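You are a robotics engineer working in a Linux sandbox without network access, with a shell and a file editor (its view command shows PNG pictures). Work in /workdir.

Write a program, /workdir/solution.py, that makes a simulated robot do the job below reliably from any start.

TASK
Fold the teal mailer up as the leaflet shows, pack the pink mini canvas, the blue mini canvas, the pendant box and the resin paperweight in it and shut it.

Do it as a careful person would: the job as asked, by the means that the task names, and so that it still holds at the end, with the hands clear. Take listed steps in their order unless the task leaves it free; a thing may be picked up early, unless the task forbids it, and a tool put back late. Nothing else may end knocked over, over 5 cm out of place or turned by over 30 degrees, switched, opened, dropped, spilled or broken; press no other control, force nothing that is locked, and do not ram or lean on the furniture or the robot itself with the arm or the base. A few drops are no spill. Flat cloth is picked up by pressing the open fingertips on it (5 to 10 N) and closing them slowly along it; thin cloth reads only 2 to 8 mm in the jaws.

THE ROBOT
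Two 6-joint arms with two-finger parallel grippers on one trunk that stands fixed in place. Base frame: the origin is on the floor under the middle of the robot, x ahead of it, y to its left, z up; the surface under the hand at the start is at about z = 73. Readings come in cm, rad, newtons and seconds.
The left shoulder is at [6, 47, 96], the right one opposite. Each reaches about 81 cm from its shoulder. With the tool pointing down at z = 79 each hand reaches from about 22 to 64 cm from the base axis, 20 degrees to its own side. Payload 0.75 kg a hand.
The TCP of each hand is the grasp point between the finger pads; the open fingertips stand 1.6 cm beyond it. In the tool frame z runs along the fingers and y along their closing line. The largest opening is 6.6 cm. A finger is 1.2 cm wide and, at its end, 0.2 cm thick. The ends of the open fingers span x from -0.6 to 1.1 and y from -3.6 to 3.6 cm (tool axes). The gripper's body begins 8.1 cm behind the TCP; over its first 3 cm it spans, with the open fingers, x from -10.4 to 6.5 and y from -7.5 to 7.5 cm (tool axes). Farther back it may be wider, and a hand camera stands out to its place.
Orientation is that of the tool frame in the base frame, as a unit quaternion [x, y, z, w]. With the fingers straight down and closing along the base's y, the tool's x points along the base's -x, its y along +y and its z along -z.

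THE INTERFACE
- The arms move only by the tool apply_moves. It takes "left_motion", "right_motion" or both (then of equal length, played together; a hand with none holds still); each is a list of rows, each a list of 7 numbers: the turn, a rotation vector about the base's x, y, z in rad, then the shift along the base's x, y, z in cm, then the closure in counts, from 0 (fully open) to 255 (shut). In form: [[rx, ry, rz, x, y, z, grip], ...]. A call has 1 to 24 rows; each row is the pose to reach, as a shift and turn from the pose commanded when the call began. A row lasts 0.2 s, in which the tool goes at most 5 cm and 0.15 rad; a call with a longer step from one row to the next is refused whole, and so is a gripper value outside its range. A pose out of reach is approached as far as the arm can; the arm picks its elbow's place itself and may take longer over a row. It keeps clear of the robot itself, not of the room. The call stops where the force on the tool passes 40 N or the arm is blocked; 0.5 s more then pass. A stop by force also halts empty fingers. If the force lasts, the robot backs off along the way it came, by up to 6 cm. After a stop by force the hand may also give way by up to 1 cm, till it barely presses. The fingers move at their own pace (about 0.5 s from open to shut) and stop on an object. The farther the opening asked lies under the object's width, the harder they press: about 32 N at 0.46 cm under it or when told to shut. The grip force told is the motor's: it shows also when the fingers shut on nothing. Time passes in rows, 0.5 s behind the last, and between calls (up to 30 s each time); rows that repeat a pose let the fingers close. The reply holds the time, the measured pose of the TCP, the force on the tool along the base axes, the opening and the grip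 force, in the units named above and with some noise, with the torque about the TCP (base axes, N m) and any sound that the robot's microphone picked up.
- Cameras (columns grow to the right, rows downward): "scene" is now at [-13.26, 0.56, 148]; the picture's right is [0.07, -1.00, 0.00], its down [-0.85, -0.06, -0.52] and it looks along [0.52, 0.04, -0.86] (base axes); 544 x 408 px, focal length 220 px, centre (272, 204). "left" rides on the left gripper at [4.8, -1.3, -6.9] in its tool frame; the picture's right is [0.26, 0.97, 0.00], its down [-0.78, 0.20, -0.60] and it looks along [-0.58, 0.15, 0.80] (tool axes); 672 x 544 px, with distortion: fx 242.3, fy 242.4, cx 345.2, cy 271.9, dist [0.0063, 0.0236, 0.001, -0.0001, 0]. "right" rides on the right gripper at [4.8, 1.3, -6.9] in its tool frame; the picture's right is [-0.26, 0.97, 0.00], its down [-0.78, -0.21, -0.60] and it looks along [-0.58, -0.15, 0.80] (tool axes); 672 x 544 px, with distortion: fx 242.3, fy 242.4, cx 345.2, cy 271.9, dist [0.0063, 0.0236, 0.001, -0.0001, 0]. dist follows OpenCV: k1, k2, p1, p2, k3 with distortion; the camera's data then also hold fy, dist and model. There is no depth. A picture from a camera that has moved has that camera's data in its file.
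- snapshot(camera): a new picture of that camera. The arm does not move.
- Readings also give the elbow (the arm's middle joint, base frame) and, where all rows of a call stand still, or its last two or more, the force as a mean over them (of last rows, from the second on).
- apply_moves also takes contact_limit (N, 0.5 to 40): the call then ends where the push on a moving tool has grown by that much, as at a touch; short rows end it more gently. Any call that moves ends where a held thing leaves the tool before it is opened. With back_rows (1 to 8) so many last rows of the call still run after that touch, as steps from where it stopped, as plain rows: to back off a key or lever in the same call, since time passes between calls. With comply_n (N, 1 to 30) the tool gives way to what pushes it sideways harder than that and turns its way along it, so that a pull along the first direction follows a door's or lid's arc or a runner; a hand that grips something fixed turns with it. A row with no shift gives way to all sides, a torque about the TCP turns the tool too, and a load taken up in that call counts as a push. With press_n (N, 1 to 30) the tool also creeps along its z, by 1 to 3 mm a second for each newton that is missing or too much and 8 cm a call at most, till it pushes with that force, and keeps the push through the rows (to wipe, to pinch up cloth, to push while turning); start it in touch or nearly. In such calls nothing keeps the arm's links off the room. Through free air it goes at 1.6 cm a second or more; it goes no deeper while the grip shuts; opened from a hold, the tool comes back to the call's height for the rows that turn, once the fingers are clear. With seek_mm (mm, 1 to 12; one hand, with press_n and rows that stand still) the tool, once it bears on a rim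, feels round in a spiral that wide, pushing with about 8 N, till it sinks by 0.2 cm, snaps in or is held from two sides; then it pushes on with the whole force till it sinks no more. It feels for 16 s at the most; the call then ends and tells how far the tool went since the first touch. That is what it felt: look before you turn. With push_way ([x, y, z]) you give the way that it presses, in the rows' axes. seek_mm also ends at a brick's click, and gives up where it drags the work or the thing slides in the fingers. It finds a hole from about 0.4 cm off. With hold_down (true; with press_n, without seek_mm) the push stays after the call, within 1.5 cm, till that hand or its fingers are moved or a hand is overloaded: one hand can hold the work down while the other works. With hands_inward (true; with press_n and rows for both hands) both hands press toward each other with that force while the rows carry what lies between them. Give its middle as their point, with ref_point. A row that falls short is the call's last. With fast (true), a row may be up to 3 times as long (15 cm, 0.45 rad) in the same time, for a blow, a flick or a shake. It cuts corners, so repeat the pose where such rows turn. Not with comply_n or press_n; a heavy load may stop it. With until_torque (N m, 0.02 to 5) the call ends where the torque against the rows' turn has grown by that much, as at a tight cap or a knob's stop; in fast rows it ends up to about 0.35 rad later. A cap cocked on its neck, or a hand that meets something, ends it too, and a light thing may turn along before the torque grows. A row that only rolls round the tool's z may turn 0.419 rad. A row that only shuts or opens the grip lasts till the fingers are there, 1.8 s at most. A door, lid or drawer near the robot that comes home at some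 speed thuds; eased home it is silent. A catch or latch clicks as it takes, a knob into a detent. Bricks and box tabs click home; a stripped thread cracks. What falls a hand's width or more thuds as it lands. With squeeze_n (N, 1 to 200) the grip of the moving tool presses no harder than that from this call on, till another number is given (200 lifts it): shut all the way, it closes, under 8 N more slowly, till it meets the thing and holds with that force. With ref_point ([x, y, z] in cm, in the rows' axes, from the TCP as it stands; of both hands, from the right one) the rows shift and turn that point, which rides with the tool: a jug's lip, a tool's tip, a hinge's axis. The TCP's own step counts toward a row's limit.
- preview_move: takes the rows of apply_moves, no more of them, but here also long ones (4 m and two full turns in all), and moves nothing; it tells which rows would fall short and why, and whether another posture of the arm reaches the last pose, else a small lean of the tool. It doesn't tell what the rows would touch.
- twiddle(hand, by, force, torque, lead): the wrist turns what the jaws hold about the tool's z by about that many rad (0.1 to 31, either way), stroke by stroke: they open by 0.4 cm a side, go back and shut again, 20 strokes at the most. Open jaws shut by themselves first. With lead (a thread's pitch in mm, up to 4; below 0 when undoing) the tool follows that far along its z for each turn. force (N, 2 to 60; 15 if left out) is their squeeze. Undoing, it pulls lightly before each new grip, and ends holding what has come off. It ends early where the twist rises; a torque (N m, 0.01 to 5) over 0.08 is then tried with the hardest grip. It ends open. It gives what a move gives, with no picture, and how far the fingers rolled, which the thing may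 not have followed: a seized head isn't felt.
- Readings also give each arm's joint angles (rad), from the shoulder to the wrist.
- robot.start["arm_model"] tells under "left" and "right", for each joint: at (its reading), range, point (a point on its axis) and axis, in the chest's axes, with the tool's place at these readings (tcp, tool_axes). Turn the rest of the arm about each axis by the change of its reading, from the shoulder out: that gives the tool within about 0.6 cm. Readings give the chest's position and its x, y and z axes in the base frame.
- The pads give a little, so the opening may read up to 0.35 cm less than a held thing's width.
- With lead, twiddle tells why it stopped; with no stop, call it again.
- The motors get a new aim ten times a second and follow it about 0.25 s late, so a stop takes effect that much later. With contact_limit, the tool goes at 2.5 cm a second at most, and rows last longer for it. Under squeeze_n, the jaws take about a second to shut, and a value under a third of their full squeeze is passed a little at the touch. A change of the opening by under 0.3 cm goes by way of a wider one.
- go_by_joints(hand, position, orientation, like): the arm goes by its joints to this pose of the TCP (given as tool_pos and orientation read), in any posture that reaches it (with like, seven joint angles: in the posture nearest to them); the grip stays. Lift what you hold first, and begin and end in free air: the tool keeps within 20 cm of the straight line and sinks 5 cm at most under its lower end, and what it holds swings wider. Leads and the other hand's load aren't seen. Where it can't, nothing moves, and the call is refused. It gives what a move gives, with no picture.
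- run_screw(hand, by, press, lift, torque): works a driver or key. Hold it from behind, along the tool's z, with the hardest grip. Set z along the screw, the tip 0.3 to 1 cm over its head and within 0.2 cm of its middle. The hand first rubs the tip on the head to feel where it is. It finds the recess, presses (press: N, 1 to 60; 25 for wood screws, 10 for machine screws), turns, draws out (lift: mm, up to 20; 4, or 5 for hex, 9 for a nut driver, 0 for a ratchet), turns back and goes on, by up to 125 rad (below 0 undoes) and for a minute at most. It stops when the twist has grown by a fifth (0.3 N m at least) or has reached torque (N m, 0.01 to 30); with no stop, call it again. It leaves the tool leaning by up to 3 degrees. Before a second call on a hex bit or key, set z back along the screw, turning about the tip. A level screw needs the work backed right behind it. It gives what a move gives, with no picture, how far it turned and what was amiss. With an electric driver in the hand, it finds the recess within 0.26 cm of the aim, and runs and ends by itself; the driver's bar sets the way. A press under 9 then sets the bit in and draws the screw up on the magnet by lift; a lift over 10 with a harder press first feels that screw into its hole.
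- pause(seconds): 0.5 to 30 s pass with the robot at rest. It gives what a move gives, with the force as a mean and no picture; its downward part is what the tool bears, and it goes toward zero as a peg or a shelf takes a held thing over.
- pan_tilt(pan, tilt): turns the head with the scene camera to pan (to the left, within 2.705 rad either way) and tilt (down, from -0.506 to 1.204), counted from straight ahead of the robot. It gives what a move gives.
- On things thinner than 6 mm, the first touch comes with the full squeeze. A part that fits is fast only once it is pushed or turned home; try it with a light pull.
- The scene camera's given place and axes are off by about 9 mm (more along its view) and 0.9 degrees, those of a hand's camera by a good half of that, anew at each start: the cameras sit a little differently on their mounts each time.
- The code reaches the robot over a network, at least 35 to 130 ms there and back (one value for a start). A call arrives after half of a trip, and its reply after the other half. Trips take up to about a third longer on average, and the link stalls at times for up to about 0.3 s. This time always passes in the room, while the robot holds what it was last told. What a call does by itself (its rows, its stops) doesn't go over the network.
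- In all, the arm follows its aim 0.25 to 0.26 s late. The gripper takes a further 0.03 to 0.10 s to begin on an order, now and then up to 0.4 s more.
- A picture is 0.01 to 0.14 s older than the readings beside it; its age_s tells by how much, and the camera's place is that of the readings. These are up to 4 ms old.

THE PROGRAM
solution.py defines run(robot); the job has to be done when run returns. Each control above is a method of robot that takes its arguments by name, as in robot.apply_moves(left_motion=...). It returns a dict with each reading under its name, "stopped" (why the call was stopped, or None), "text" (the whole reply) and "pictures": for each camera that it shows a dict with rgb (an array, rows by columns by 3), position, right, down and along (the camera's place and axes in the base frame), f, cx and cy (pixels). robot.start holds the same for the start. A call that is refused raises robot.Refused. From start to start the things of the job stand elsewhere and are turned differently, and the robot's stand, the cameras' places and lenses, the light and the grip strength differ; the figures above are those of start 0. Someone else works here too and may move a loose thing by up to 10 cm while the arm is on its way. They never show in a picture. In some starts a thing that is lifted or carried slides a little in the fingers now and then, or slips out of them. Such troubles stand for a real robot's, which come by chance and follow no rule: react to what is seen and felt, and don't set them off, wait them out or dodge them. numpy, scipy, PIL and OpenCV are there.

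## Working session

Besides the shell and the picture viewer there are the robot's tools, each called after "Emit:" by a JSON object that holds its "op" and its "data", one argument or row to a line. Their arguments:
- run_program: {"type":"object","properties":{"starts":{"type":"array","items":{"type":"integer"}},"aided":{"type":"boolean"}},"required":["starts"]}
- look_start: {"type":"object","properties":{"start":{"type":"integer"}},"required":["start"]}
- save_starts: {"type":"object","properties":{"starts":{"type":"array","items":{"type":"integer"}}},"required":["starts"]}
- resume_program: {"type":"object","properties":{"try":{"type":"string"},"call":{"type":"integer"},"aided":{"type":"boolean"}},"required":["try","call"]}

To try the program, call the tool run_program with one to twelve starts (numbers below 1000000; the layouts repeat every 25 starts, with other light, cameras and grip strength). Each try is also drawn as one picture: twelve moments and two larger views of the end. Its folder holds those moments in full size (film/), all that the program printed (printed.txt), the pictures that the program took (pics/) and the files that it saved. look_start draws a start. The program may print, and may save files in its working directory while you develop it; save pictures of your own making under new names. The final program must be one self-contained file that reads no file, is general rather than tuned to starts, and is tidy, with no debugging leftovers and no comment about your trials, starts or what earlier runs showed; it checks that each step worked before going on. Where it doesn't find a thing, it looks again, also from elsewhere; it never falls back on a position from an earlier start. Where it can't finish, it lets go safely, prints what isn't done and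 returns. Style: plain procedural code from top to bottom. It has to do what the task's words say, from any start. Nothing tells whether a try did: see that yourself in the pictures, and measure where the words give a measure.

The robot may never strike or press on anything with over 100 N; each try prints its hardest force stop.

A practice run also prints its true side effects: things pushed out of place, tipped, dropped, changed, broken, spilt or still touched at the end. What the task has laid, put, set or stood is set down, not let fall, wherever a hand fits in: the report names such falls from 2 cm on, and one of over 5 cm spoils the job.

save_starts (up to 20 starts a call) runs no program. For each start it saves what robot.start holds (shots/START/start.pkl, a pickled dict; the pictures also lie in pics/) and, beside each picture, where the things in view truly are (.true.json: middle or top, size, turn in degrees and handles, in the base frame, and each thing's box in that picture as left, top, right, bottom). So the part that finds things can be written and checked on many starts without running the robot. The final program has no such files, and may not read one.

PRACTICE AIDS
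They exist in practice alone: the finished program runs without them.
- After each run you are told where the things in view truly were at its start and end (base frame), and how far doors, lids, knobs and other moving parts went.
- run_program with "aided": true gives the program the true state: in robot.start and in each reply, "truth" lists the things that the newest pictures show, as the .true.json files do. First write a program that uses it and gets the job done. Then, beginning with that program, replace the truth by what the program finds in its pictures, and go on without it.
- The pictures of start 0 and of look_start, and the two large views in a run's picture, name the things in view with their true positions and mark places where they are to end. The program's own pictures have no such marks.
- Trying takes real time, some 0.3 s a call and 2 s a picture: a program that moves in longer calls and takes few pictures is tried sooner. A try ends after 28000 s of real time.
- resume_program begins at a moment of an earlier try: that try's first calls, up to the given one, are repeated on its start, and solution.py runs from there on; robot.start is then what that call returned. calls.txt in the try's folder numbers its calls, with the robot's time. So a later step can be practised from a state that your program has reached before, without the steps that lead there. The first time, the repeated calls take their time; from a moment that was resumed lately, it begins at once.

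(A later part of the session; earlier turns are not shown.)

```bash
cd /workdir; ls dev; wc -l dev/p_*.py dev/dbg.py; cat dev/p_head.py dev/p_model.py
```

```text
all.png
dbg.py
e1.py
e10.py
e11.py
e2.py
e3.py
e4.py
e5.py
e6.py
e7.py
e8.py
e9.py
f1.py
f2.py
f3.py
f4.py
f5.py
f6.py
f7.py
f8.py
f9.py
g1.py
k1.py
last.sh
lk.py
m.png
m0.png
mk.sh
mont.py
p_arm.py
p_finger.py
p_head.py
p_look.py
p_model.py
p_move.py
p_ops.py
p_see.py
parts.py
post.pkl
r1.py
r2.py
summ.py
t1.py
t2.py
t3.py
t4.py
t5.py
t6.py
t7.py
t8.py
t9.py
top.py
u.py
v.py
x0.py
   44 dev/p_arm.py
   63 dev/p_finger.py
   32 dev/p_head.py
  104 dev/p_look.py
  232 dev/p_model.py
  127 dev/p_move.py
  272 dev/p_ops.py
   65 dev/p_see.py
   48 dev/dbg.py
  987 total
import cv2
import numpy as np
from scipy.spatial.transform import Rotation as Rot

HANDS = ('left', 'right')
UP = np.array([0.0, 0.0, 1.0])
S = {}


def unit(v):
    return np.array(v, float) / np.linalg.norm(v)


def turn_about(axis, degrees):
    return cv2.Rodrigues(unit(axis) * np.radians(degrees))[0]


def frame(along, closing):
    """A tool orientation with the fingers along one direction, closing as nearly as can be along another."""
    z = unit(along)
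    y = unit(closing - z * (np.array(closing) @ z))
    return np.c_[np.cross(y, z), y, z]


def flat_pose(x, y, yaw):
    return pose(turn_about(UP, yaw), [x, y, TABLE])


def yaw_of(T):
    return np.degrees(np.arctan2(T[1, 0], T[0, 0]))


# ---------------------------------------------------------------- the mailer's shape
# Mailer frame: origin under the middle of the floor panel, x along the long side, y toward the lid.
CARD = 0.28
TABLE = 73.0


def mirrored(half):
    return half + [(-x, y) for x, y in reversed(half)]


def make_panels():
    """name -> (parent, point on the crease, axis of the fold, outline in the flat blank)"""
    panels = {
        'floor': (None, None, None, mirrored([(9.82, -5.9), (9.82, 5.9)])),
        'front': ('floor', (0, -5.9), (-1, 0), mirrored([(0.4, -10.62), (0.9, -11.05), (1.08, -11.62), (9.5, -11.62), (9.5, -5.9)])),
        'back': ('floor', (0, 5.9), (1, 0), mirrored([(9.5, 5.9), (9.5, 11.7)])),
        'lid': ('back', (0, 11.7), (1, 0), mirrored([(8.67, 11.7), (8.67, 23.15)])),
        'tuck': ('lid', (0, 23.15), (1, 0), mirrored([(8.2, 23.15), (8.2, 26.1), (7.95, 27.05), (7.25, 27.85), (6.1, 28.25)])),
    }
    ear = [(9.5, 6.15), (14.5, 6.15), (14.88, 6.53), (14.88, 9.8), (12.45, 11.18), (9.5, 11.4)]
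    for s, side in ((-1, 'L'), (1, 'R')):
        for name, parent, x0, outline in (
                ('fear', 'front', 9.5, [(x, -y) for x, y in ear]),
                ('bear', 'back', 9.5, ear),
                ('outer', 'floor', 9.82, [(9.82, -5.9), (15.64, -5.9), (15.64, 5.9), (9.82, 5.9)]),
                ('top', 'outer' + side, 15.64, [(15.64, -5.58), (16.32, -5.58), (16.32, 5.58), (15.64, 5.58)]),
                ('inner', 'top' + side, 16.32, [(16.32, -5.55), (21.75, -5.35), (21.75, 5.35), (16.32, 5.55)]),
                ('wing', 'lid', 8.67, [(8.67, 11.85), (9.8, 12.12), (11.0, 12.9), (12.2, 14.35), (13.55, 16.8), (13.55, 20.7), (8.67, 22.42)])):
            panels[name + side] = (parent, (s * x0, 0), (0, -s), [(s * x, y) for x, y in outline])
    return panels


PANELS = make_panels()
NAMES = list(PANELS)
SLOTS = [[(sx * x, sy * y) for x, y in ((8.89, 1.86), (9.35, 1.86), (9.35, 4.29), (8.89, 4.29))] for sx in (-1, 1) for sy in (-1, 1)]


def make_chart():
    """A raster of the flat blank (20 cells a cm) that holds each panel's number, and points along all panel edges."""
    chart = np.full((900, 960), -1, np.int8)
    rim = []
    for k, name in enumerate(NAMES):
        for hole, outline in enumerate([PANELS[name][3]] + (SLOTS if name == 'floor' else [])):
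            poly = np.array(outline, float)
            cv2.fillPoly(chart, [np.round((poly + (24, 14)) * 320).astype(np.int32)], -1 if hole else k, shift=4)
            ahead = np.roll(poly, -1, 0)
            turn = np.sign(np.sum(poly[:, 0] * ahead[:, 1] - poly[:, 1] * ahead[:, 0])) * (-1 if hole else 1)
            for a, b in zip(poly, ahead):
                length = np.linalg.norm(b - a)
                along = (b - a) / length
                count = int(length / 0.4)
                rim += [(k, *(a + (b - a) * (i + 0.5) / count), *along, turn) for i in range(count)]
    return chart, np.array(rim)


CHART, RIM = make_chart()


def fold(angles):
    """Each panel's turn and shift in the mailer frame, for crease angles in degrees."""
    turns, shifts = {'floor': np.eye(3)}, {'floor': np.array([0, 0, CARD / 2])}
    for name in NAMES[1:]:
        parent, point, axis, _ = PANELS[name]
        turn = cv2.Rodrigues(np.array([*axis, 0.0]) * np.radians(angles.get(name, 0.0)))[0]
        point = np.array([*point, 0.0])
        turns[name] = turns[parent] @ turn
        shifts[name] = shifts[parent] + turns[parent] @ (point - turn @ point)
    return np.array([turns[n] for n in NAMES]), np.array([shifts[n] for n in NAMES])


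def on_panel(angles, name, x, y, up=0.0):
    """Where the blank's point (x, y) lies in the mailer frame."""
    turns, shifts = fold(angles)
    k = NAMES.index(name)
    return turns[k] @ [x, y, up] + shifts[k]


def cast(shape, eye, rays):
    """The panel that each ray meets first (-1 for none)."""
    first, nearest = np.full(len(rays), -1), np.full(len(rays), np.inf)
    for k, (turn, shift) in enumerate(zip(*shape)):
        o, d = (eye - shift) @ turn, rays @ turn
        t = (np.sign(o[2]) * CARD / 2 - o[2]) / np.where(np.abs(d[:, 2]) < 1e-9, 1e-9, d[:, 2])
        col = np.clip((o[0] + t * d[:, 0] + 24) * 20 + 0.5, 0, 959).astype(int)
        row = np.clip((o[1] + t * d[:, 1] + 14) * 20 + 0.5, 0, 899).astype(int)
        hit = (CHART[row, col] == k) & (t > 0) & (t < nearest)
        first[hit], nearest[hit] = k, t[hit]
    return first


# ---------------------------------------------------------------- cameras
# A pose is a 4 x 4 matrix; a camera's columns are the picture's right, its down, its view and its place.
def pose(turn, place):
    T = np.eye(4)
    T[:3, :3], T[:3, 3] = turn, place
    return T


def nudge(v):
    return pose(cv2.Rodrigues(np.array(v[:3], float))[0], v[3:6])


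def camera_of(pic):
    u, _, vt = np.linalg.svd(np.array([pic['right'], pic['down'], pic['along']], float).T)
    return pose(u @ vt, pic['position'])


def distort(pic, x, y):
    k1, k2, p1, p2, k3 = pic.get('dist', (0, 0, 0, 0, 0))
    r = np.minimum(x * x + y * y, 6.0)
    g = 1 + r * (k1 + r * (k2 + r * k3))
    return x * g + 2 * p1 * x * y + p2 * (r + 2 * x * x), y * g + p1 * (r + 2 * y * y) + 2 * p2 * x * y


def project(pic, cam, points):
    c = (np.asarray(points, float) - cam[:3, 3]) @ cam[:3, :3]
    z = np.maximum(c[..., 2], 1e-2)
    x, y = distort(pic, c[..., 0] / z, c[..., 1] / z)
    return np.stack([pic['f'] * x + pic['cx'], pic.get('fy', pic['f']) * y + pic['cy']], -1)


def rays_of(pic, cam, pixels):
    x0, y0 = (pixels[:, 0] - pic['cx']) / pic['f'], (pixels[:, 1] - pic['cy']) / pic.get('fy', pic['f'])
    x0, y0 = np.clip(x0, -2.2, 2.2), np.clip(y0, -2.2, 2.2)
    x, y = x0, y0
    for _ in range(12):
        xd, yd = distort(pic, x, y)
        x, y = x + 0.55 * (x0 - xd), y + 0.55 * (y0 - yd)
    return np.c_[x, y, np.ones_like(x)] @ cam[:3, :3].T


def sample(image, pixels):
    pixels = np.clip(pixels, -1e4, 1e4).astype(np.float32)
    return cv2.remap(image, pixels[..., 0], pixels[..., 1], cv2.INTER_LINEAR, borderMode=cv2.BORDER_REPLICATE)


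def in_picture(pic, pixels, margin):
    h, w = pic['rgb'].shape[:2]
    return (pixels[..., 0] > margin) & (pixels[..., 0] < w - 1 - margin) & (pixels[..., 1] > margin) & (pixels[..., 1] < h - 1 - margin)


def channels(pic):
    """Adds to a picture how teal and how bright each pixel is, with the table's colour taken as white."""
    if 'teal' not in pic:
        rgb = cv2.GaussianBlur(pic['rgb'].astype(np.float32), (0, 0), 0.7)
        flat = rgb[::4, ::4].reshape(-1, 3)
        pale = flat[flat.min(1) > 0.6 * flat.max(1)]
        pale = pale[pale.sum(1) >= np.percentile(pale.sum(1), 75)] if len(pale) > 50 else flat
        pic['white'] = rgb / np.maximum(np.median(pale, 0), 60).astype(np.float32)
        pic['teal'] = (pic['white'][..., 1] + pic['white'][..., 2]) / 2 - pic['white'][..., 0]
        pic['light'] = pic['white'].mean(2)
        pic['is_teal'] = (pic['teal'] > 0.05) & (pic['teal'] > 0.35 * pic['light'])
    return pic


# ---------------------------------------------------------------- fitting the mailer to a picture
def rim_points(shape, eye, rim):
    """Points on the panels' edges, on the face that the eye sees, and the edges' directions."""
    k = rim[:, 0].astype(int)
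    turns, shifts = shape[0][k], shape[1][k]
    face = np.sign(np.einsum('ij,ij->i', eye - shifts, turns[:, :, 2]))
    points = np.einsum('ijk,ik->ij', turns, np.c_[rim[:, 1:3], face * CARD / 2]) + shifts
    return points, np.einsum('ijk,ik->ij', turns[:, :, :2], rim[:, 3:5]), face


def outline_in(pic, cam, angles):
    """The edge points that lie on the mailer's outline in this picture, with their pixels and outward normals."""
    shape = fold(angles)
    points, along, face = rim_points(shape, cam[:3, 3], RIM)
    uv = project(pic, cam, points)
    step = project(pic, cam, points + 0.05 * along) - uv
    scale = np.linalg.norm(step, axis=1) + 1e-9
    normal = np.c_[-step[:, 1], step[:, 0]] / scale[:, None] * (face * RIM[:, 5])[:, None]
    keep = in_picture(pic, uv, 6) & ((points - cam[:3, 3]) @ cam[:3, 2] > 1) & (scale > 0.03)
    for off, want in ((-1.5, RIM[:, 0]), (2.0, -1), (4.0, -1)):
        keep &= cast(shape, cam[:3, 3], rays_of(pic, cam, uv + off * normal)) == want
    return RIM[keep], uv[keep], normal[keep]


def find_edges(pic, uv, normal, reach):
    """Along each normal, the nearest step from teal to something pale. Gives its offset and whether there is one."""
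    offs = np.arange(-reach - 7, reach + 8.0)
    line = uv[:, None] + offs[None, :, None] * normal[:, None]
    teal, light = sample(pic['teal'], line), sample(pic['light'], line)
    inside = sample(pic['is_teal'].astype(np.float32), line) > 0.5
    drop = np.zeros_like(teal)
    drop[:, 1:-1] = teal[:, :-2] - teal[:, 2:]
    mid = np.arange(7, len(offs) - 7)
    pale = np.max([light[:, mid + i] - np.maximum(teal[:, mid + i], 0) for i in (2, 4, 7)], 0)
    good = ((drop[:, mid] >= drop[:, mid - 1]) & (drop[:, mid] > drop[:, mid + 1]) & (drop[:, mid] > 0.2 * teal[:, mid - 3])
            & inside[:, mid - 3] & (teal[:, mid + 3] < 0.45 * teal[:, mid - 3]) & (pale > 0.33) & in_picture(pic, line[:, mid], 3))
    best = mid[np.argmin(np.where(good, np.abs(offs[mid]), 1e3), 1)]
    rows = np.arange(len(uv))
    a, b, c = (drop[rows, best + i] for i in (-1, 0, 1))
    return offs[best] + np.clip(0.5 * (a - c) / np.minimum(a - 2 * b + c, -1e-6), -0.5, 0.5), good.any(1)


def fit_view(pic, cam, angles, loose, slack, reaches=(24, 14, 8, 5, 3, 3)):
    """Moves the camera (given in the mailer frame) and the loose creases till the outline matches the picture.
    loose: crease -> doubt in degrees; slack: 6 doubts of the mailer's pose, in rad and cm.
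    Gives the camera, the angles and how many outline points matched, of how many."""
    channels(pic)
    free = list(loose)
    doubt = np.r_[slack, [loose[n] for n in free]]

    def state(v):
        w = v * doubt
        return nudge(w) @ cam, {**angles, **{n: angles.get(n, 0.0) + d for n, d in zip(free, w[6:])}}

    v, matched, total = np.zeros(len(doubt)), 0, 0
    for reach in reaches:
        rim, uv, normal = outline_in(pic, *state(v))
        if len(rim) < 8:
            return cam, angles, 0, len(rim)
        off, found = find_edges(pic, uv, normal, reach)
        total = len(rim)
        rim, goal, normal = rim[found], (uv + off[:, None] * normal)[found], normal[found]
        if len(rim) < 8:
            return cam, angles, 0, total

        def miss(u):
            c, a = state(u)
            return np.sum((project(pic, c, rim_points(fold(a), c[:3, 3], rim)[0]) - goal) * normal, 1)

        for _ in range(3):
            e = miss(v)
            J = np.array([(miss(v + 1e-3 * d) - e) / 1e-3 for d in np.eye(len(v))]).T
            width = max(0.7, reach / 4)
            w = 0.3 / width ** 2 / (1 + (e / width) ** 2)
            v = v - np.linalg.solve(J.T @ (J * w[:, None]) + np.eye(len(v)), J.T @ (w * e) + v)
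        matched = int(np.sum(np.abs(miss(v)) < 1.3))
    return (*state(v), matched, total)
```

```bash
cd /workdir/dev; cat p_move.py p_look.py
```

```text
# ---------------------------------------------------------------- moving the hands
def counts(opening):
    return int(np.clip(round(255 * (1 - opening / 6.6)), 0, 255))


def note(reply):
    if 'left_tool_pos' in reply:
        S['now'] = reply
    return reply


def read_pose(hand):
    return pose(Rot.from_quat(S['now'][hand + '_orientation']).as_matrix(), S['now'][hand + '_tool_pos'])


def true_pose(hand):
    """The reading, corrected by what the hand's camera has shown."""
    T = read_pose(hand)
    return pose(T[:3, :3] @ S['twist'][hand], T[:3, 3] + S['shift'][hand])


def joints(hand):
    return np.array(S['now'][hand + '_joint angles'])[JOINTS]


def as_read(hand, T):
    """What the readings say when the tool truly is at T."""
    return pose(T[:3, :3] @ S['twist'][hand].T, T[:3, 3] - S['shift'][hand])


def between(T, goal, step, turn):
    g = gap(goal, T)
    n = int(max(np.linalg.norm(g[3:]) / step, np.linalg.norm(g[:3]) / turn)) + 1
    return [pose(cv2.Rodrigues(g[:3] * i / n)[0] @ T[:3, :3], T[:3, 3] + g[3:] * i / n) for i in range(1, n + 1)]


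def rebase(hand):
    """Takes the hand's present miss as an error to be made up, not as a load."""
    S['aim'][hand] = inverse(S['chain'][hand], read_pose(hand), joints(hand))[0]


def commands_through(hand, way, step, turn, led):
    """The poses to command, a row apart, for a way of (pose, grip) points. Each joint may be led by its dead band."""
    chain, q, lead, band = S['chain'][hand], S['aim'][hand], S['lead'][hand], S['band'][hand]
    T = forward(chain, q)[0]
    last = forward(chain, q + lead)[0]
    out = [(last, S['grip'][hand])]
    for goal, grip in way:
        S['grip'][hand] = S['grip'][hand] if grip is None else grip
        for T in between(T, as_read(hand, goal), step, turn):
            ahead = inverse(chain, T, q)[0]
            q, lead = ahead, np.clip(lead + 12 * led * (ahead - q), -band, band)
            out += [(C, S['grip'][hand]) for C in between(out[-1][0], forward(chain, q + lead)[0], 4.8, 0.145)]
    S['aim'][hand], S['lead'][hand] = q, lead
    return out


def play(ways, step=3.5, turn=0.125, touching=False, led=True, **options):
    """Takes one or both hands through their ways. A hand that is touching keeps its aim, so it presses but does not wind up."""
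    plans = {hand: commands_through(hand, way, step, turn, led) for hand, way in ways.items()}
    count = max(len(plan) for plan in plans.values())
    plans = {hand: plan + plan[-1:] * (count - len(plan)) for hand, plan in plans.items()}
    for i in range(0, count - 1, 24):
        motions = {hand + '_motion': [[*map(float, gap(C, plan[i][0])), grip] for C, grip in plan[i + 1:i + 25]] for hand, plan in plans.items()}
        reply = note(S['robot'].apply_moves(**motions, **options))
        if reply['stopped']:
            break
    for hand in plans:
        if reply['stopped']:
            S['lead'][hand] = np.zeros(6)
        if reply['stopped'] or not touching:
            rebase(hand)
    return not reply['stopped']


def move(hand, *goals, grip=None, **options):
    return play({hand: [(goal, grip) for goal in goals]}, **options)


def aim_of(hand):
    T = forward(S['chain'][hand], S['aim'][hand])[0]
    return pose(T[:3, :3] @ S['twist'][hand], T[:3, 3] + S['shift'][hand])


def settle(hand, goal, near=0.2, tries=2):
    """Corrects the hand's pose in free air till it is near the goal."""
    for _ in range(tries):
        g = gap(goal, true_pose(hand))
        if np.linalg.norm(g[3:]) < near and np.linalg.norm(g[:3]) < 0.12 * near:
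            break
        move(hand, goal)
    return np.linalg.norm(gap(goal, true_pose(hand))[3:])


def shifted(T, by):
    return pose(T[:3, :3], T[:3, 3] + by)


def tip_of(finger=0, opening=6.6):
    """A fingertip in the tool frame: finger is -1 or 1 for one of them, 0 for the middle between them."""
    return np.array([0.36, finger * opening / 2, 1.64])


def at(point, turn, tip):
    """The tool's pose that puts the tip at a point, both point and turn being given in the mailer frame."""
    return S['mailer'] @ pose(turn, np.array(point, float) - turn @ tip)


def where(hand, tip):
    """The tip's place in the mailer frame."""
    return (np.linalg.inv(S['mailer']) @ true_pose(hand) @ [*tip, 1])[:3]


def snapshot(camera):
    return note(S['robot'].snapshot(camera=camera))['pictures'][camera]


def begin(robot):
    S.update(robot=robot, now=robot.start, grip={h: 0 for h in HANDS}, twist={h: np.eye(3) for h in HANDS},
             shift={h: np.zeros(3) for h in HANDS}, angles={}, mount={})
    S['chain'] = {h: arm_chain(robot.start['arm_model'][h], np.array(robot.start['chest position'])) for h in HANDS}
    S.update(aim={}, lead={h: np.zeros(6) for h in HANDS}, band={h: np.radians([0.15, 1.15, 0.4, 0.2, 0.35, 0.15]) for h in HANDS})
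    for hand in HANDS:
        rebase(hand)
        S['mount'][hand] = fit_mount(robot.start['pictures'][hand], nominal_mount(hand), robot.start[hand + '_grip_width'])[0]




# ---------------------------------------------------------------- getting about
PARK = {'left': pose(frame(-UP, [0, 1, 0]), [31, 62, 104]), 'right': pose(frame(-UP, [0, 1, 0]), [30, -45, 103])}


def sine(degrees):
    return np.sin(np.radians(degrees))


def cosine(degrees):
    return np.cos(np.radians(degrees))


def wrap(degrees):
    return (degrees + 180) % 360 - 180


def posture(hand, T):
    """Joint angles for a pose, with the elbow up, and by how many cm they miss it."""
    chain, goal = S['chain'][hand], as_read(hand, T)
    wrist = goal[:3, 3] - 20 * goal[:3, 2] - chain['points'][0]
    seed = np.array([-np.arctan2(wrist[1], wrist[0]), 0.2, 1.5, 0, 1.4, 0])
    fits = [inverse(chain, goal, seed + [0, 0, 0, 0, 0, roll]) for roll in (0, -2, 2)]
    return min(fits, key=lambda f: f[1] + 0.05 * abs(f[0][3]))


def strain(hand, poses):
    """How badly the arm would miss a way through these poses; the wrist's roll counts a little."""
    q, worst = posture(hand, poses[0])
    T = as_read(hand, poses[0])
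    for goal in poses:
        for T in between(T, as_read(hand, goal), 8, 0.3):
            q, miss = inverse(S['chain'][hand], T, q)
            worst = max(worst, miss + 0.03 * abs(q[5]) + 0.3 * max(0, abs(q[5]) - 2.85))
    return worst


def raised(T, height):
    return shifted(T, UP * max(0, height - T[2, 3]))


def travel(hand, goal, height, grip=None):
    """Goes up to a height, across by the joints, and down to the goal."""
    up, over = raised(aim_of(hand), height), raised(goal, height)
    chain = S['chain'][hand]
    start, end = inverse(chain, as_read(hand, up), S['aim'][hand])[0], posture(hand, over)[0]
    count = int(np.abs(end - start).max() / 0.11) + 1
    way = [forward(chain, start + (end - start) * i / count)[0] for i in range(1, count + 1)]
    way = [raised(pose(T[:3, :3] @ S['twist'][hand], T[:3, 3] + S['shift'][hand]), height - 1) for T in way]
    return play({hand: [(up, None)] + [(T, grip) for T in way + [goal]]}, step=4.5, turn=0.14)


def park(hand):
    if np.linalg.norm(true_pose(hand)[:3, 3] - PARK[hand][:3, 3]) > 4:
        travel(hand, PARK[hand], 102)


# ---------------------------------------------------------------- keeping track of the mailer
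def look(hand, loose=None, wide=1, mailer_moves=True):
    """Takes a picture with a hand's camera and corrects the creases, the hand's lean and height, and the mailer's pose
    (or, if that is known, all of the hand's pose). Tells whether the mailer was recognised."""
    pic = snapshot(hand)
    guess = np.linalg.inv(S['mailer']) @ true_pose(hand) @ S['mount'][hand]
    cam, angles, matched, total = fit_hand_view(pic, guess, S['angles'], loose or {}, wide)
    S['fit'] = pic, cam, angles, matched, total
    if matched < max(25, 0.35 * total):
        return False
    S['angles'] = angles
    seen, read = cam @ np.linalg.inv(S['mount'][hand]), read_pose(hand)
    if mailer_moves:
        lean = np.cross(seen[2, :3], true_pose(hand)[2, :3])
        S['twist'][hand] = S['twist'][hand] @ cv2.Rodrigues(lean)[0]
        S['shift'][hand] = UP * (TABLE + seen[2, 3] - read[2, 3])
        S['mailer'] = level(true_pose(hand) @ np.linalg.inv(seen))
    else:
        T = S['mailer'] @ seen
        S['twist'][hand], S['shift'][hand] = read[:3, :3].T @ T[:3, :3], T[:3, 3] - read[:3, 3]
    return True


def overview(height=17):
    """A pose from which the left hand's camera sees the mailer."""
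    x, y = S['mailer'][:2, 3]
    return pose(frame(-UP, [0, 1, 0]), [np.clip(x - 5, 30, 48), max(y, 5), TABLE + height])


def find_mailer(loose=None):
    """Finds the mailer afresh: roughly with the head's camera, then with the left hand's."""
    for pan, tilt in ((0.45, 0.95), (0.1, 1.0), (0.75, 0.9)):
        park('left')
        note(S['robot'].pan_tilt(pan=pan, tilt=tilt))
        T = mailer_in_scene(snapshot('scene'), S['angles'])
        if T is None:
            continue
        S['mailer'] = T
        travel('left', overview(27 if S['angles'].get('back', 0) > 20 else 17), 100, grip=0)
        if look('left', loose, 3):
            error = wrap(yaw_of(T) - yaw_of(S['mailer']))
            if abs(error) < 8:
                turn = true_pose('left')[:3, :3]
                S['twist']['left'] = S['twist']['left'] @ turn.T @ turn_about(UP, error) @ turn
                return look('left', loose)
    return False
```

```bash
cd /workdir/dev; cat p_ops.py dbg.py f3.py g1.py
```

```text
# ---------------------------------------------------------------- sliding and holding the mailer
HUB = (38.5, 39.0)


def pressing(force):
    return {'press_n': force, 'push_way': [0, 0, -1], 'touching': True}


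def press_down(hand, T, force, **options):
    """Sets the fingertips down at a pose and presses."""
    move(hand, shifted(T, UP * 1.2))
    settle(hand, shifted(T, UP * 1.2), 0.15)
    move(hand, shifted(T, UP * 0.1), step=1)
    return move(hand, *[aim_of(hand)] * 5, **pressing(force), **options)


def lift_off(hand, by=5, grip=None, **options):
    move(hand, shifted(aim_of(hand), UP * 1.2), touching=True, grip=grip, **options)
    rebase(hand)
    move(hand, shifted(aim_of(hand), UP * by))


def clear_height():
    """How high the tool must be to pass over the mailer."""
    return TABLE + (28 if S['angles'].get('back', 0) > 15 else 11)


def middle_of(M):
    """The point about which the flat blank turns in the least room, and its yaw."""
    return np.array([*(M @ [0, 5, 0, 1])[:2], yaw_of(M)])


def ride(stops):
    """Mailer poses, a small step apart, through stops of its middle and yaw."""
    way = []
    for a, b in zip(stops, stops[1:]):
        a, b = np.array(a), np.array(b)
        count = int(max(np.linalg.norm(b[:2] - a[:2]) / 2.5, abs(b[2] - a[2]) / 6)) + 1
        way += [flat_pose(*(a + (b - a) * i / count)) @ pose(np.eye(3), [0, -5, 0]) for i in range(1, count + 1)]
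    return way


def see_mailer(loose=None, wide=1):
    return look('left', loose, wide) or look('left', loose, 3) or find_mailer(loose)


def drag(spots, shift, turn):
    """Presses the open fingertips on one of these spots of the flat blank and drags it. The fingers slip, so they go farther than it should."""
    def stroke(spot, s):
        start = middle_of(S['mailer'])
        way = [S['mailer']] + ride([start, start + [*(1.15 * shift), turn]])
        turns = [turn_about(UP, turn * f) @ frame(-UP, [0, s, 0]) for f in np.linspace(-0.3, 0.7, len(way))]
        return [M @ pose(R, [*spot, CARD] - R @ tip_of()) for M, R in zip(way, turns)]

    def cost(choice):
        way = stroke(*choice)
        return strain('left', way[::3] + way[-1:]) + max(0, 33 - min(T[0, 3] for T in way)) + 0.02 * np.linalg.norm(choice[0])

    choice = min([(spot, s) for spot in spots for s in (1, -1)], key=cost)
    before = S['mailer']
    travel('left', shifted(stroke(*choice)[0], UP * 7), TABLE + 9, grip=0)
    if not see_mailer(wide=2) or np.linalg.norm(gap(before, S['mailer']) * [20, 20, 20, 1, 1, 1]) > 3 or true_pose('left')[2, 3] > TABLE + 12:
        return
    way = stroke(*choice)
    press_down('left', way[0], 7)
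    sunk = aim_of('left')[2, 3] - way[0][2, 3]
    move('left', *[shifted(T, UP * sunk) for T in way[1:]], step=2.6, turn=0.14, led=False, **pressing(7))
    show('dragged')
    lift_off('left')
    find_mailer()


def bring_blank():
    """Drags the flat blank to where it can be turned, and turns it till its front wall points roughly along the arm."""
    for _ in range(9):
        x, y, yaw = middle_of(S['mailer'])
        shift = np.array(HUB) - (x, y)
        turn = min((wrap(goal - yaw) for goal in (-22, 183)), key=abs)
        if np.linalg.norm(shift) > (4 if abs(turn) > 22 else 6):
            drag([(0, 0), (0, 8), (0, 16), (7, 0), (-7, 0), (14, 0), (-14, 0), (0, -7)], shift, 0)
        elif abs(turn) > 22:
            drag([(12.2 * a, 5.9 * b) for a in (1, -1) for b in (1, -1)], shift, np.clip(turn, -60, 60))
        else:
            return True
    return False


def anchor(point, force=14):
    """Holds the mailer down at a point of it with the right hand's open fingertips."""
    def stand(pitch, s):
        turn = frame([0.12 * cosine(pitch), cosine(pitch), -sine(pitch)], [s, -0.12 * s, 0])
        return pose(turn, (S['mailer'] @ [*point, 1])[:3] - turn @ tip_of())

    def cost(choice):
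        T = stand(*choice)
        return strain('right', [shifted(T, [0.5, 1.5, 0]), shifted(T, UP * 4)]) + (70 - choice[0]) / 100

    choice = min([(pitch, 1) for pitch in (70, 65, 60, 57, 54, 51, 48, 45)], key=cost)
    travel('right', shifted(stand(*choice), [-1, -3, 7]), TABLE + 14, grip=0)
    look('right', wide=3, mailer_moves=False)
    move('right', shifted(stand(*choice), UP * 3))
    look('right', mailer_moves=False)
    press_down('right', stand(*choice), force, hold_down=True)
    show('anchor %s' % (choice,), 'right')


def let_anchor_go():
    lift_off('right', 3)
    move('right', shifted(aim_of('right'), [-3, -14, 5]))


# ---------------------------------------------------------------- bending flaps
# A hinge is a point on a crease and the way the flat flap points from it, in the mailer frame.
FRONT = (np.array([-2.4, -5.9, 0]), np.array([0, -1.0, 0]))
NOTCH = (np.array([0, -5.9, 0]), FRONT[1])


def rolled(out, s, roll):
    """The tool's turn with the fingers across a crease, leaning inward by roll; the finger s is the outer one."""
    return frame(-UP * cosine(roll) + out * sine(roll), s * (out * cosine(roll) + UP * sine(roll)))


def arc(out, angle):
    return out * cosine(angle) + UP * sine(angle)


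def on_flap(hinge, s, angle, radius=2.9):
    """The tool's pose with the fingers along a flap that stands at this angle, and their tips this far from the crease."""
    return at(hinge[0] + UP * CARD / 2 + radius * arc(hinge[1], angle), rolled(hinge[1], s, angle - 90), tip_of())


def better_way_round(way_of):
    """Which of the hand's two ways round suits a way; way_of gives the poses for each."""
    return min((1, -1), key=lambda s: strain('left', way_of(s)))


def lift_edge(hinge, name, depth):
    """Raises a flat flap: one fingertip presses behind its crease, the other catches its edge, and the hand rolls over.
    Gives the roll up to which the edge was held."""
    crease, out = hinge
    spot = crease - out * min(6.35 - depth, 1.45)
    s = better_way_round(lambda s: [at(spot + UP * 4, rolled(out, s, r), tip_of(-s)) for r in (0, 42, -50)])
    if np.linalg.norm(where('left', tip_of(-s)) - spot) > 9:
        travel('left', at(spot + UP * 6, rolled(out, s, -2.6), tip_of(-s)), clear_height(), grip=0)
    move('left', at(spot + UP * 4, rolled(out, s, -2.6), tip_of(-s)), grip=0)
    if not (look('left', {name: 8}, 2) or look('left', {name: 20}, 3)):
        find_mailer({name: 20})
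        return 0
    move('left', at(spot + UP * 2, rolled(out, s, -2.6), tip_of(-s)))
    held = 0
    if press_down('left', at(spot + UP * 0.2, rolled(out, s, -2.6), tip_of(-s)), 13, led=False):
        move('left', aim_of('left'), aim_of('left'), grip=counts(depth - 0.7), squeeze_n=11, led=False, **pressing(13))
        tip = tip_of(-s, S['now']['left_grip_width'])
        pivot = (np.linalg.inv(S['mailer']) @ aim_of('left') @ [*tip, 1])[:3]
        for roll in (2, 4.5, 7, 10, 14, 19, 26, 34, 42):
            pivot[2] = (np.linalg.inv(S['mailer']) @ aim_of('left') @ [*tip, 1])[2]
            move('left', at(pivot - out * 0.06 * (roll + 2.6), rolled(out, s, roll), tip), turn=0.06, led=False, **pressing(13))
            if S['now']['left_grip_force'] < 3:
                break
            held = roll
    show('rolled %s' % held)
    S['angles'][name] = max(S['angles'].get(name, 0), 0.68 * held - 7)
    lift_off('left', 4, grip=0, squeeze_n=200)
    move('left', at(spot + UP * 7, rolled(out, s, 0), tip_of(-s)))
    return held


def raise_flap(hinge, name, depth):
    """Lifts a flap's edge, a little more with each try, till a finger fits under it."""
    for _ in range(10):
        if lift_edge(hinge, name, depth) >= 26 and see_mailer({name: 14}, 3) and S['angles'][name] > 11:
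            return True
    return False


def take_flap(hinge, name, s):
    """Pinches a raised flap, and gives the angle at which the hand then holds it (None if it does not)."""
    crease, out = hinge
    angle = S['angles'][name]
    if angle < 42:
        outer = tip_of(s)
        travel('left', at(crease + out * 8 + UP * 3, rolled(out, s, -58), outer), clear_height(), grip=0)
        if not look('left', {name: 8}, 2):
            return None
        move('left', at(crease + out * 6.5 + UP * 0.5, rolled(out, s, -58), outer))
        settle('left', at(crease + out * 6.5 + UP * 0.5, rolled(out, s, -58), outer))
        move('left', at(crease + out * 2.6 + UP * 0.5, rolled(out, s, -58), outer), step=1.5)
        play({'left': [(at(crease + out * (2.6 - 0.3 * f) + UP * (0.5 + 2 * f), rolled(out, s, -58 + 13 * f), tip_of(s, 6.6 * (1 - f))), int(255 * f))
                       for f in np.linspace(0.1, 1, 8)]}, touching=True, squeeze_n=200)
        angle = 45
    else:
        angle = max(angle, 52)
        travel('left', on_flap(hinge, s, angle, 8.5), clear_height(), grip=counts(4.0))
        if not look('left', {name: 8}, 2):
            return None
        angle = max(S['angles'][name], 52)
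        move('left', on_flap(hinge, s, angle, 7), on_flap(hinge, s, angle))
        settle('left', on_flap(hinge, s, angle))
    move('left', *[on_flap(hinge, s, angle)] * 3, grip=255, squeeze_n=200, touching=True)
    S['angles'][name] = angle
    show('taken')
    return angle


def bend(hinge, name, s, to):
    angle = S['angles'][name]
    S['angles'][name] = to
    return move('left', *[on_flap(hinge, s, a) for a in np.linspace(angle, to, int(abs(to - angle) / 8) + 2)[1:]], touching=True, turn=0.09)


def leave_flap(hinge, name, s, rest):
    """Eases the held flap back to where it will rest, and lets go."""
    bend(hinge, name, s, max(rest, 55))
    move('left', aim_of('left'), aim_of('left'), grip=counts(4.0), touching=True)
    rebase('left')
    move('left', on_flap(hinge, s, max(rest, 55), 9))
    S['angles'][name] = rest


def carry_way(goal, by):
    start, end = middle_of(S['mailer']), middle_of(goal)
    end[2] = start[2] + by
    return ride([start, *([(*HUB, start[2]), (*HUB, end[2])] if abs(by) > 12 else []), end])


def slide_way(start, goal, by):
    """The mailer's poses on its way from one pose to another, turning by so many degrees."""
    a, b = middle_of(start), middle_of(goal)
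    b[2] = a[2] + by
    return ride([a, *([(*HUB, a[2]), (*HUB, b[2])] if abs(by) > 40 and S['angles'].get('back', 0) < 40 else []), b])


STAND = [(a, a, max(50, a + 25)) for a in range(0, 81, 10)]
BUCKLE = [(72, 100, 135), (62, 118, 153), (50, 130, 165), (35, 135, 170), (18, 135, 170), (0, 135, 170), (0, 146, 165), (0, 157, 157)]
UNFOLD = [(0, 140, 163), (0, 115, 150), (0, 90, 125), (0, 60, 95), (0, 30, 68), (0, 0, 55)]


def curled(s, lid, floor, hand):
    """The hand on the front wall, for these slopes of the lid, the floor and the hand, with the tuck's edge on the table."""
    crease = FRONT[0] + [0, 34.15, 0] + 22.35 * arc(FRONT[1], lid) + 11.8 * arc(FRONT[1], floor)
    return on_flap((crease, FRONT[1]), s, hand)


def crease_walls():
    """Pinches the front wall, stands the blank on the tuck's edge and folds it down over the back crease. Then bends the front wall far over."""
    start = S['mailer']
    goal = min(flat_pose(40, 34, 0), flat_pose(40, 53, 180), key=lambda M: abs(wrap(yaw_of(M) - yaw_of(start))))
    turn = wrap(yaw_of(goal) - yaw_of(start))

    def hand_way(s):
        grasp = np.linalg.inv(start) @ on_flap(FRONT, s, 52)
        return [M @ grasp for M in slide_way(start, goal, turn)]

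    s = better_way_round(lambda s: [on_flap(FRONT, s, 32)] + hand_way(s)[::3] + [goal @ np.linalg.inv(start) @ curled(s, *c) for c in (STAND + BUCKLE)[::2]])
    if take_flap(FRONT, 'front', s) is None:
        return False
    move('left', *hand_way(s), touching=True)
    S['mailer'] = goal
    snapshot('scene'); show('there')
    move('left', *[curled(s, *c) for c in STAND], touching=True)
    show('stood')
    for c in BUCKLE:
        move('left', curled(s, *c), touching=True, step=1.5, turn=0.09)
        show('curl %s' % (c,))
    move('left', *[curled(s, *c) for c in UNFOLD], touching=True, step=2.2)
    show('down')
    S['angles'].update(front=55, back=80)
    bend(FRONT, 'front', s, 143)
    show('front')
    leave_flap(FRONT, 'front', s, 72)
import pickle,time,os
np.set_printoptions(precision=2,suppress=True,linewidth=200)
TR={}
_note=note
def note(r):
    for e in r.get('truth',[]): TR[e['name']]=e
    if 'truth' in r: S['truth']=r['truth']
    if r.get('stopped'): print('  STOP',str(r['stopped'])[:110])
    return _note(r)
SHORT={'front wall':'front','back wall':'back','lid':'lid','tuck flap':'tuck'}
for _s,_S in (('left','L'),('right','R')):
    for _a,_b in (('front ear','fear'),('back ear','bear'),('outer wall','outer'),('wall top','top'),('inner wall','inner'),('lid wing','wing')): SHORT[_s+' '+_a]=_b+_S
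def tangles(cur=True):
    return {SHORT[e['name'][12:]]:e['now'] for e in (S.get('truth',[]) if cur else TR.values()) if 'now' in e}
def fmt(d,lim=1.5): return ' '.join(f"{n}={a:.0f}" for n,a in sorted(d.items()) if abs(a)>=lim)
def angs():
    m=TR.get('teal mailer'); s='' if m is None else f"{m['centre']} y{m['yaw']:.0f} t{m['tilt']:.0f} "
    return s+fmt(tangles())
def extra(r):
    return [l[:90] for l in r['text'].split('\n') if not any(l.startswith(k) for k in ('t:','left_','right_','chest','head','left joints','right joints','stops so'))]
def show(tag,h='left',tip=None):
    r=S['now']; tip=tip_of() if tip is None else tip
    print(f"{NC[0]} {tag} {h[0]} {where(h,tip).round(1)} F{np.array(r[h+'_ft_force']).round(0)} w{r[h+'_grip_width']:.1f} | {angs()}",*extra(r))
def true_mailer():
    m=TR['teal mailer']; S['mailer']=flat_pose(*m['centre'][:2],m['yaw'])
_look=look; NL=[0]
def look(hand,*a,**k):
    t=time.process_time(); M0=S['mailer']; A0=dict(S['angles']); g0=np.linalg.inv(M0)@true_pose(hand)@S['mount'][hand]
    ok=_look(hand,*a,**k); pic,cam,ang,n,tot=S['fit']; M=S['mailer']; m=TR.get('teal mailer'); ta=tangles()
    e='' if m is None else f"err {M[:2,3]-m['centre'][:2]} {wrap(yaw_of(M)-m['yaw']):.1f}"
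    d=' '.join(f"{q}={v:.0f}"+(f"({ta[q]:.0f})" if q in ta else '') for q,v in ang.items() if q in ((a[0] if a else k.get('loose')) or {}))
    print(f"{NC[0]} look{NL[0]} {hand[0]} {'ok' if ok else 'FAIL'} {n}/{tot} {e} {d} {time.process_time()-t:.1f}s")
    pickle.dump(dict(pic={q:v for q,v in pic.items() if q not in('white','teal','light','is_teal','grid')},guess=g0,before=A0,cam=cam,angles=ang,args=(a,k),truth=tangles(False),hand=hand,ok=ok),open(f'look{NL[0]:03d}.pkl','wb')); NL[0]+=1
    return ok
NC=[0]
class Spy:
    def __init__(s,r): s.r=r; s.start=r.start; s.Refused=r.Refused
    def __getattr__(s,n):
        def f(**k):
            NC[0]+=1; return getattr(s.r,n)(**k)
        return f
def checkpoint(name):
    print('CHECKPOINT',name,NC[0],'t',S['now']['t'])
    pickle.dump(({k:v for k,v in S.items() if k not in('robot','now','fit')},NC[0],TR),open(f'cp_{name}.pkl','wb'))
def restore(robot,path):
    st,NC[0],tr=pickle.load(open(path,'rb')); S.update(st); TR.update(tr); S['robot']=Spy(robot); note(robot.start)
_print=print; _log=open('log.txt','a')
def print(*a,**k): _print(*a,file=_log,flush=True)
def run(robot):
    begin(Spy(robot)); note(robot.start)
    print(find_mailer()); print(bring_blank()); checkpoint('brought')
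    if not raise_flap(NOTCH,'front',4.9): return
    checkpoint('lifted')
    for _ in range(2):
        carry(flat_pose(40.2,42.5,180)); g=gap(flat_pose(40.2,42.5,180),S['mailer'])
        if np.linalg.norm(g[3:])<1 and abs(g[2])<0.07: break
    checkpoint('carried')
    swing_back_wall(); checkpoint('swung'); park('left'); snapshot('scene'); show('end')
def run(robot):
    restore(robot,'/workdir/runs/029_start14/cp_lifted.pkl')
    crease_walls(); checkpoint('walls'); park('left'); snapshot('scene'); show('end')
```

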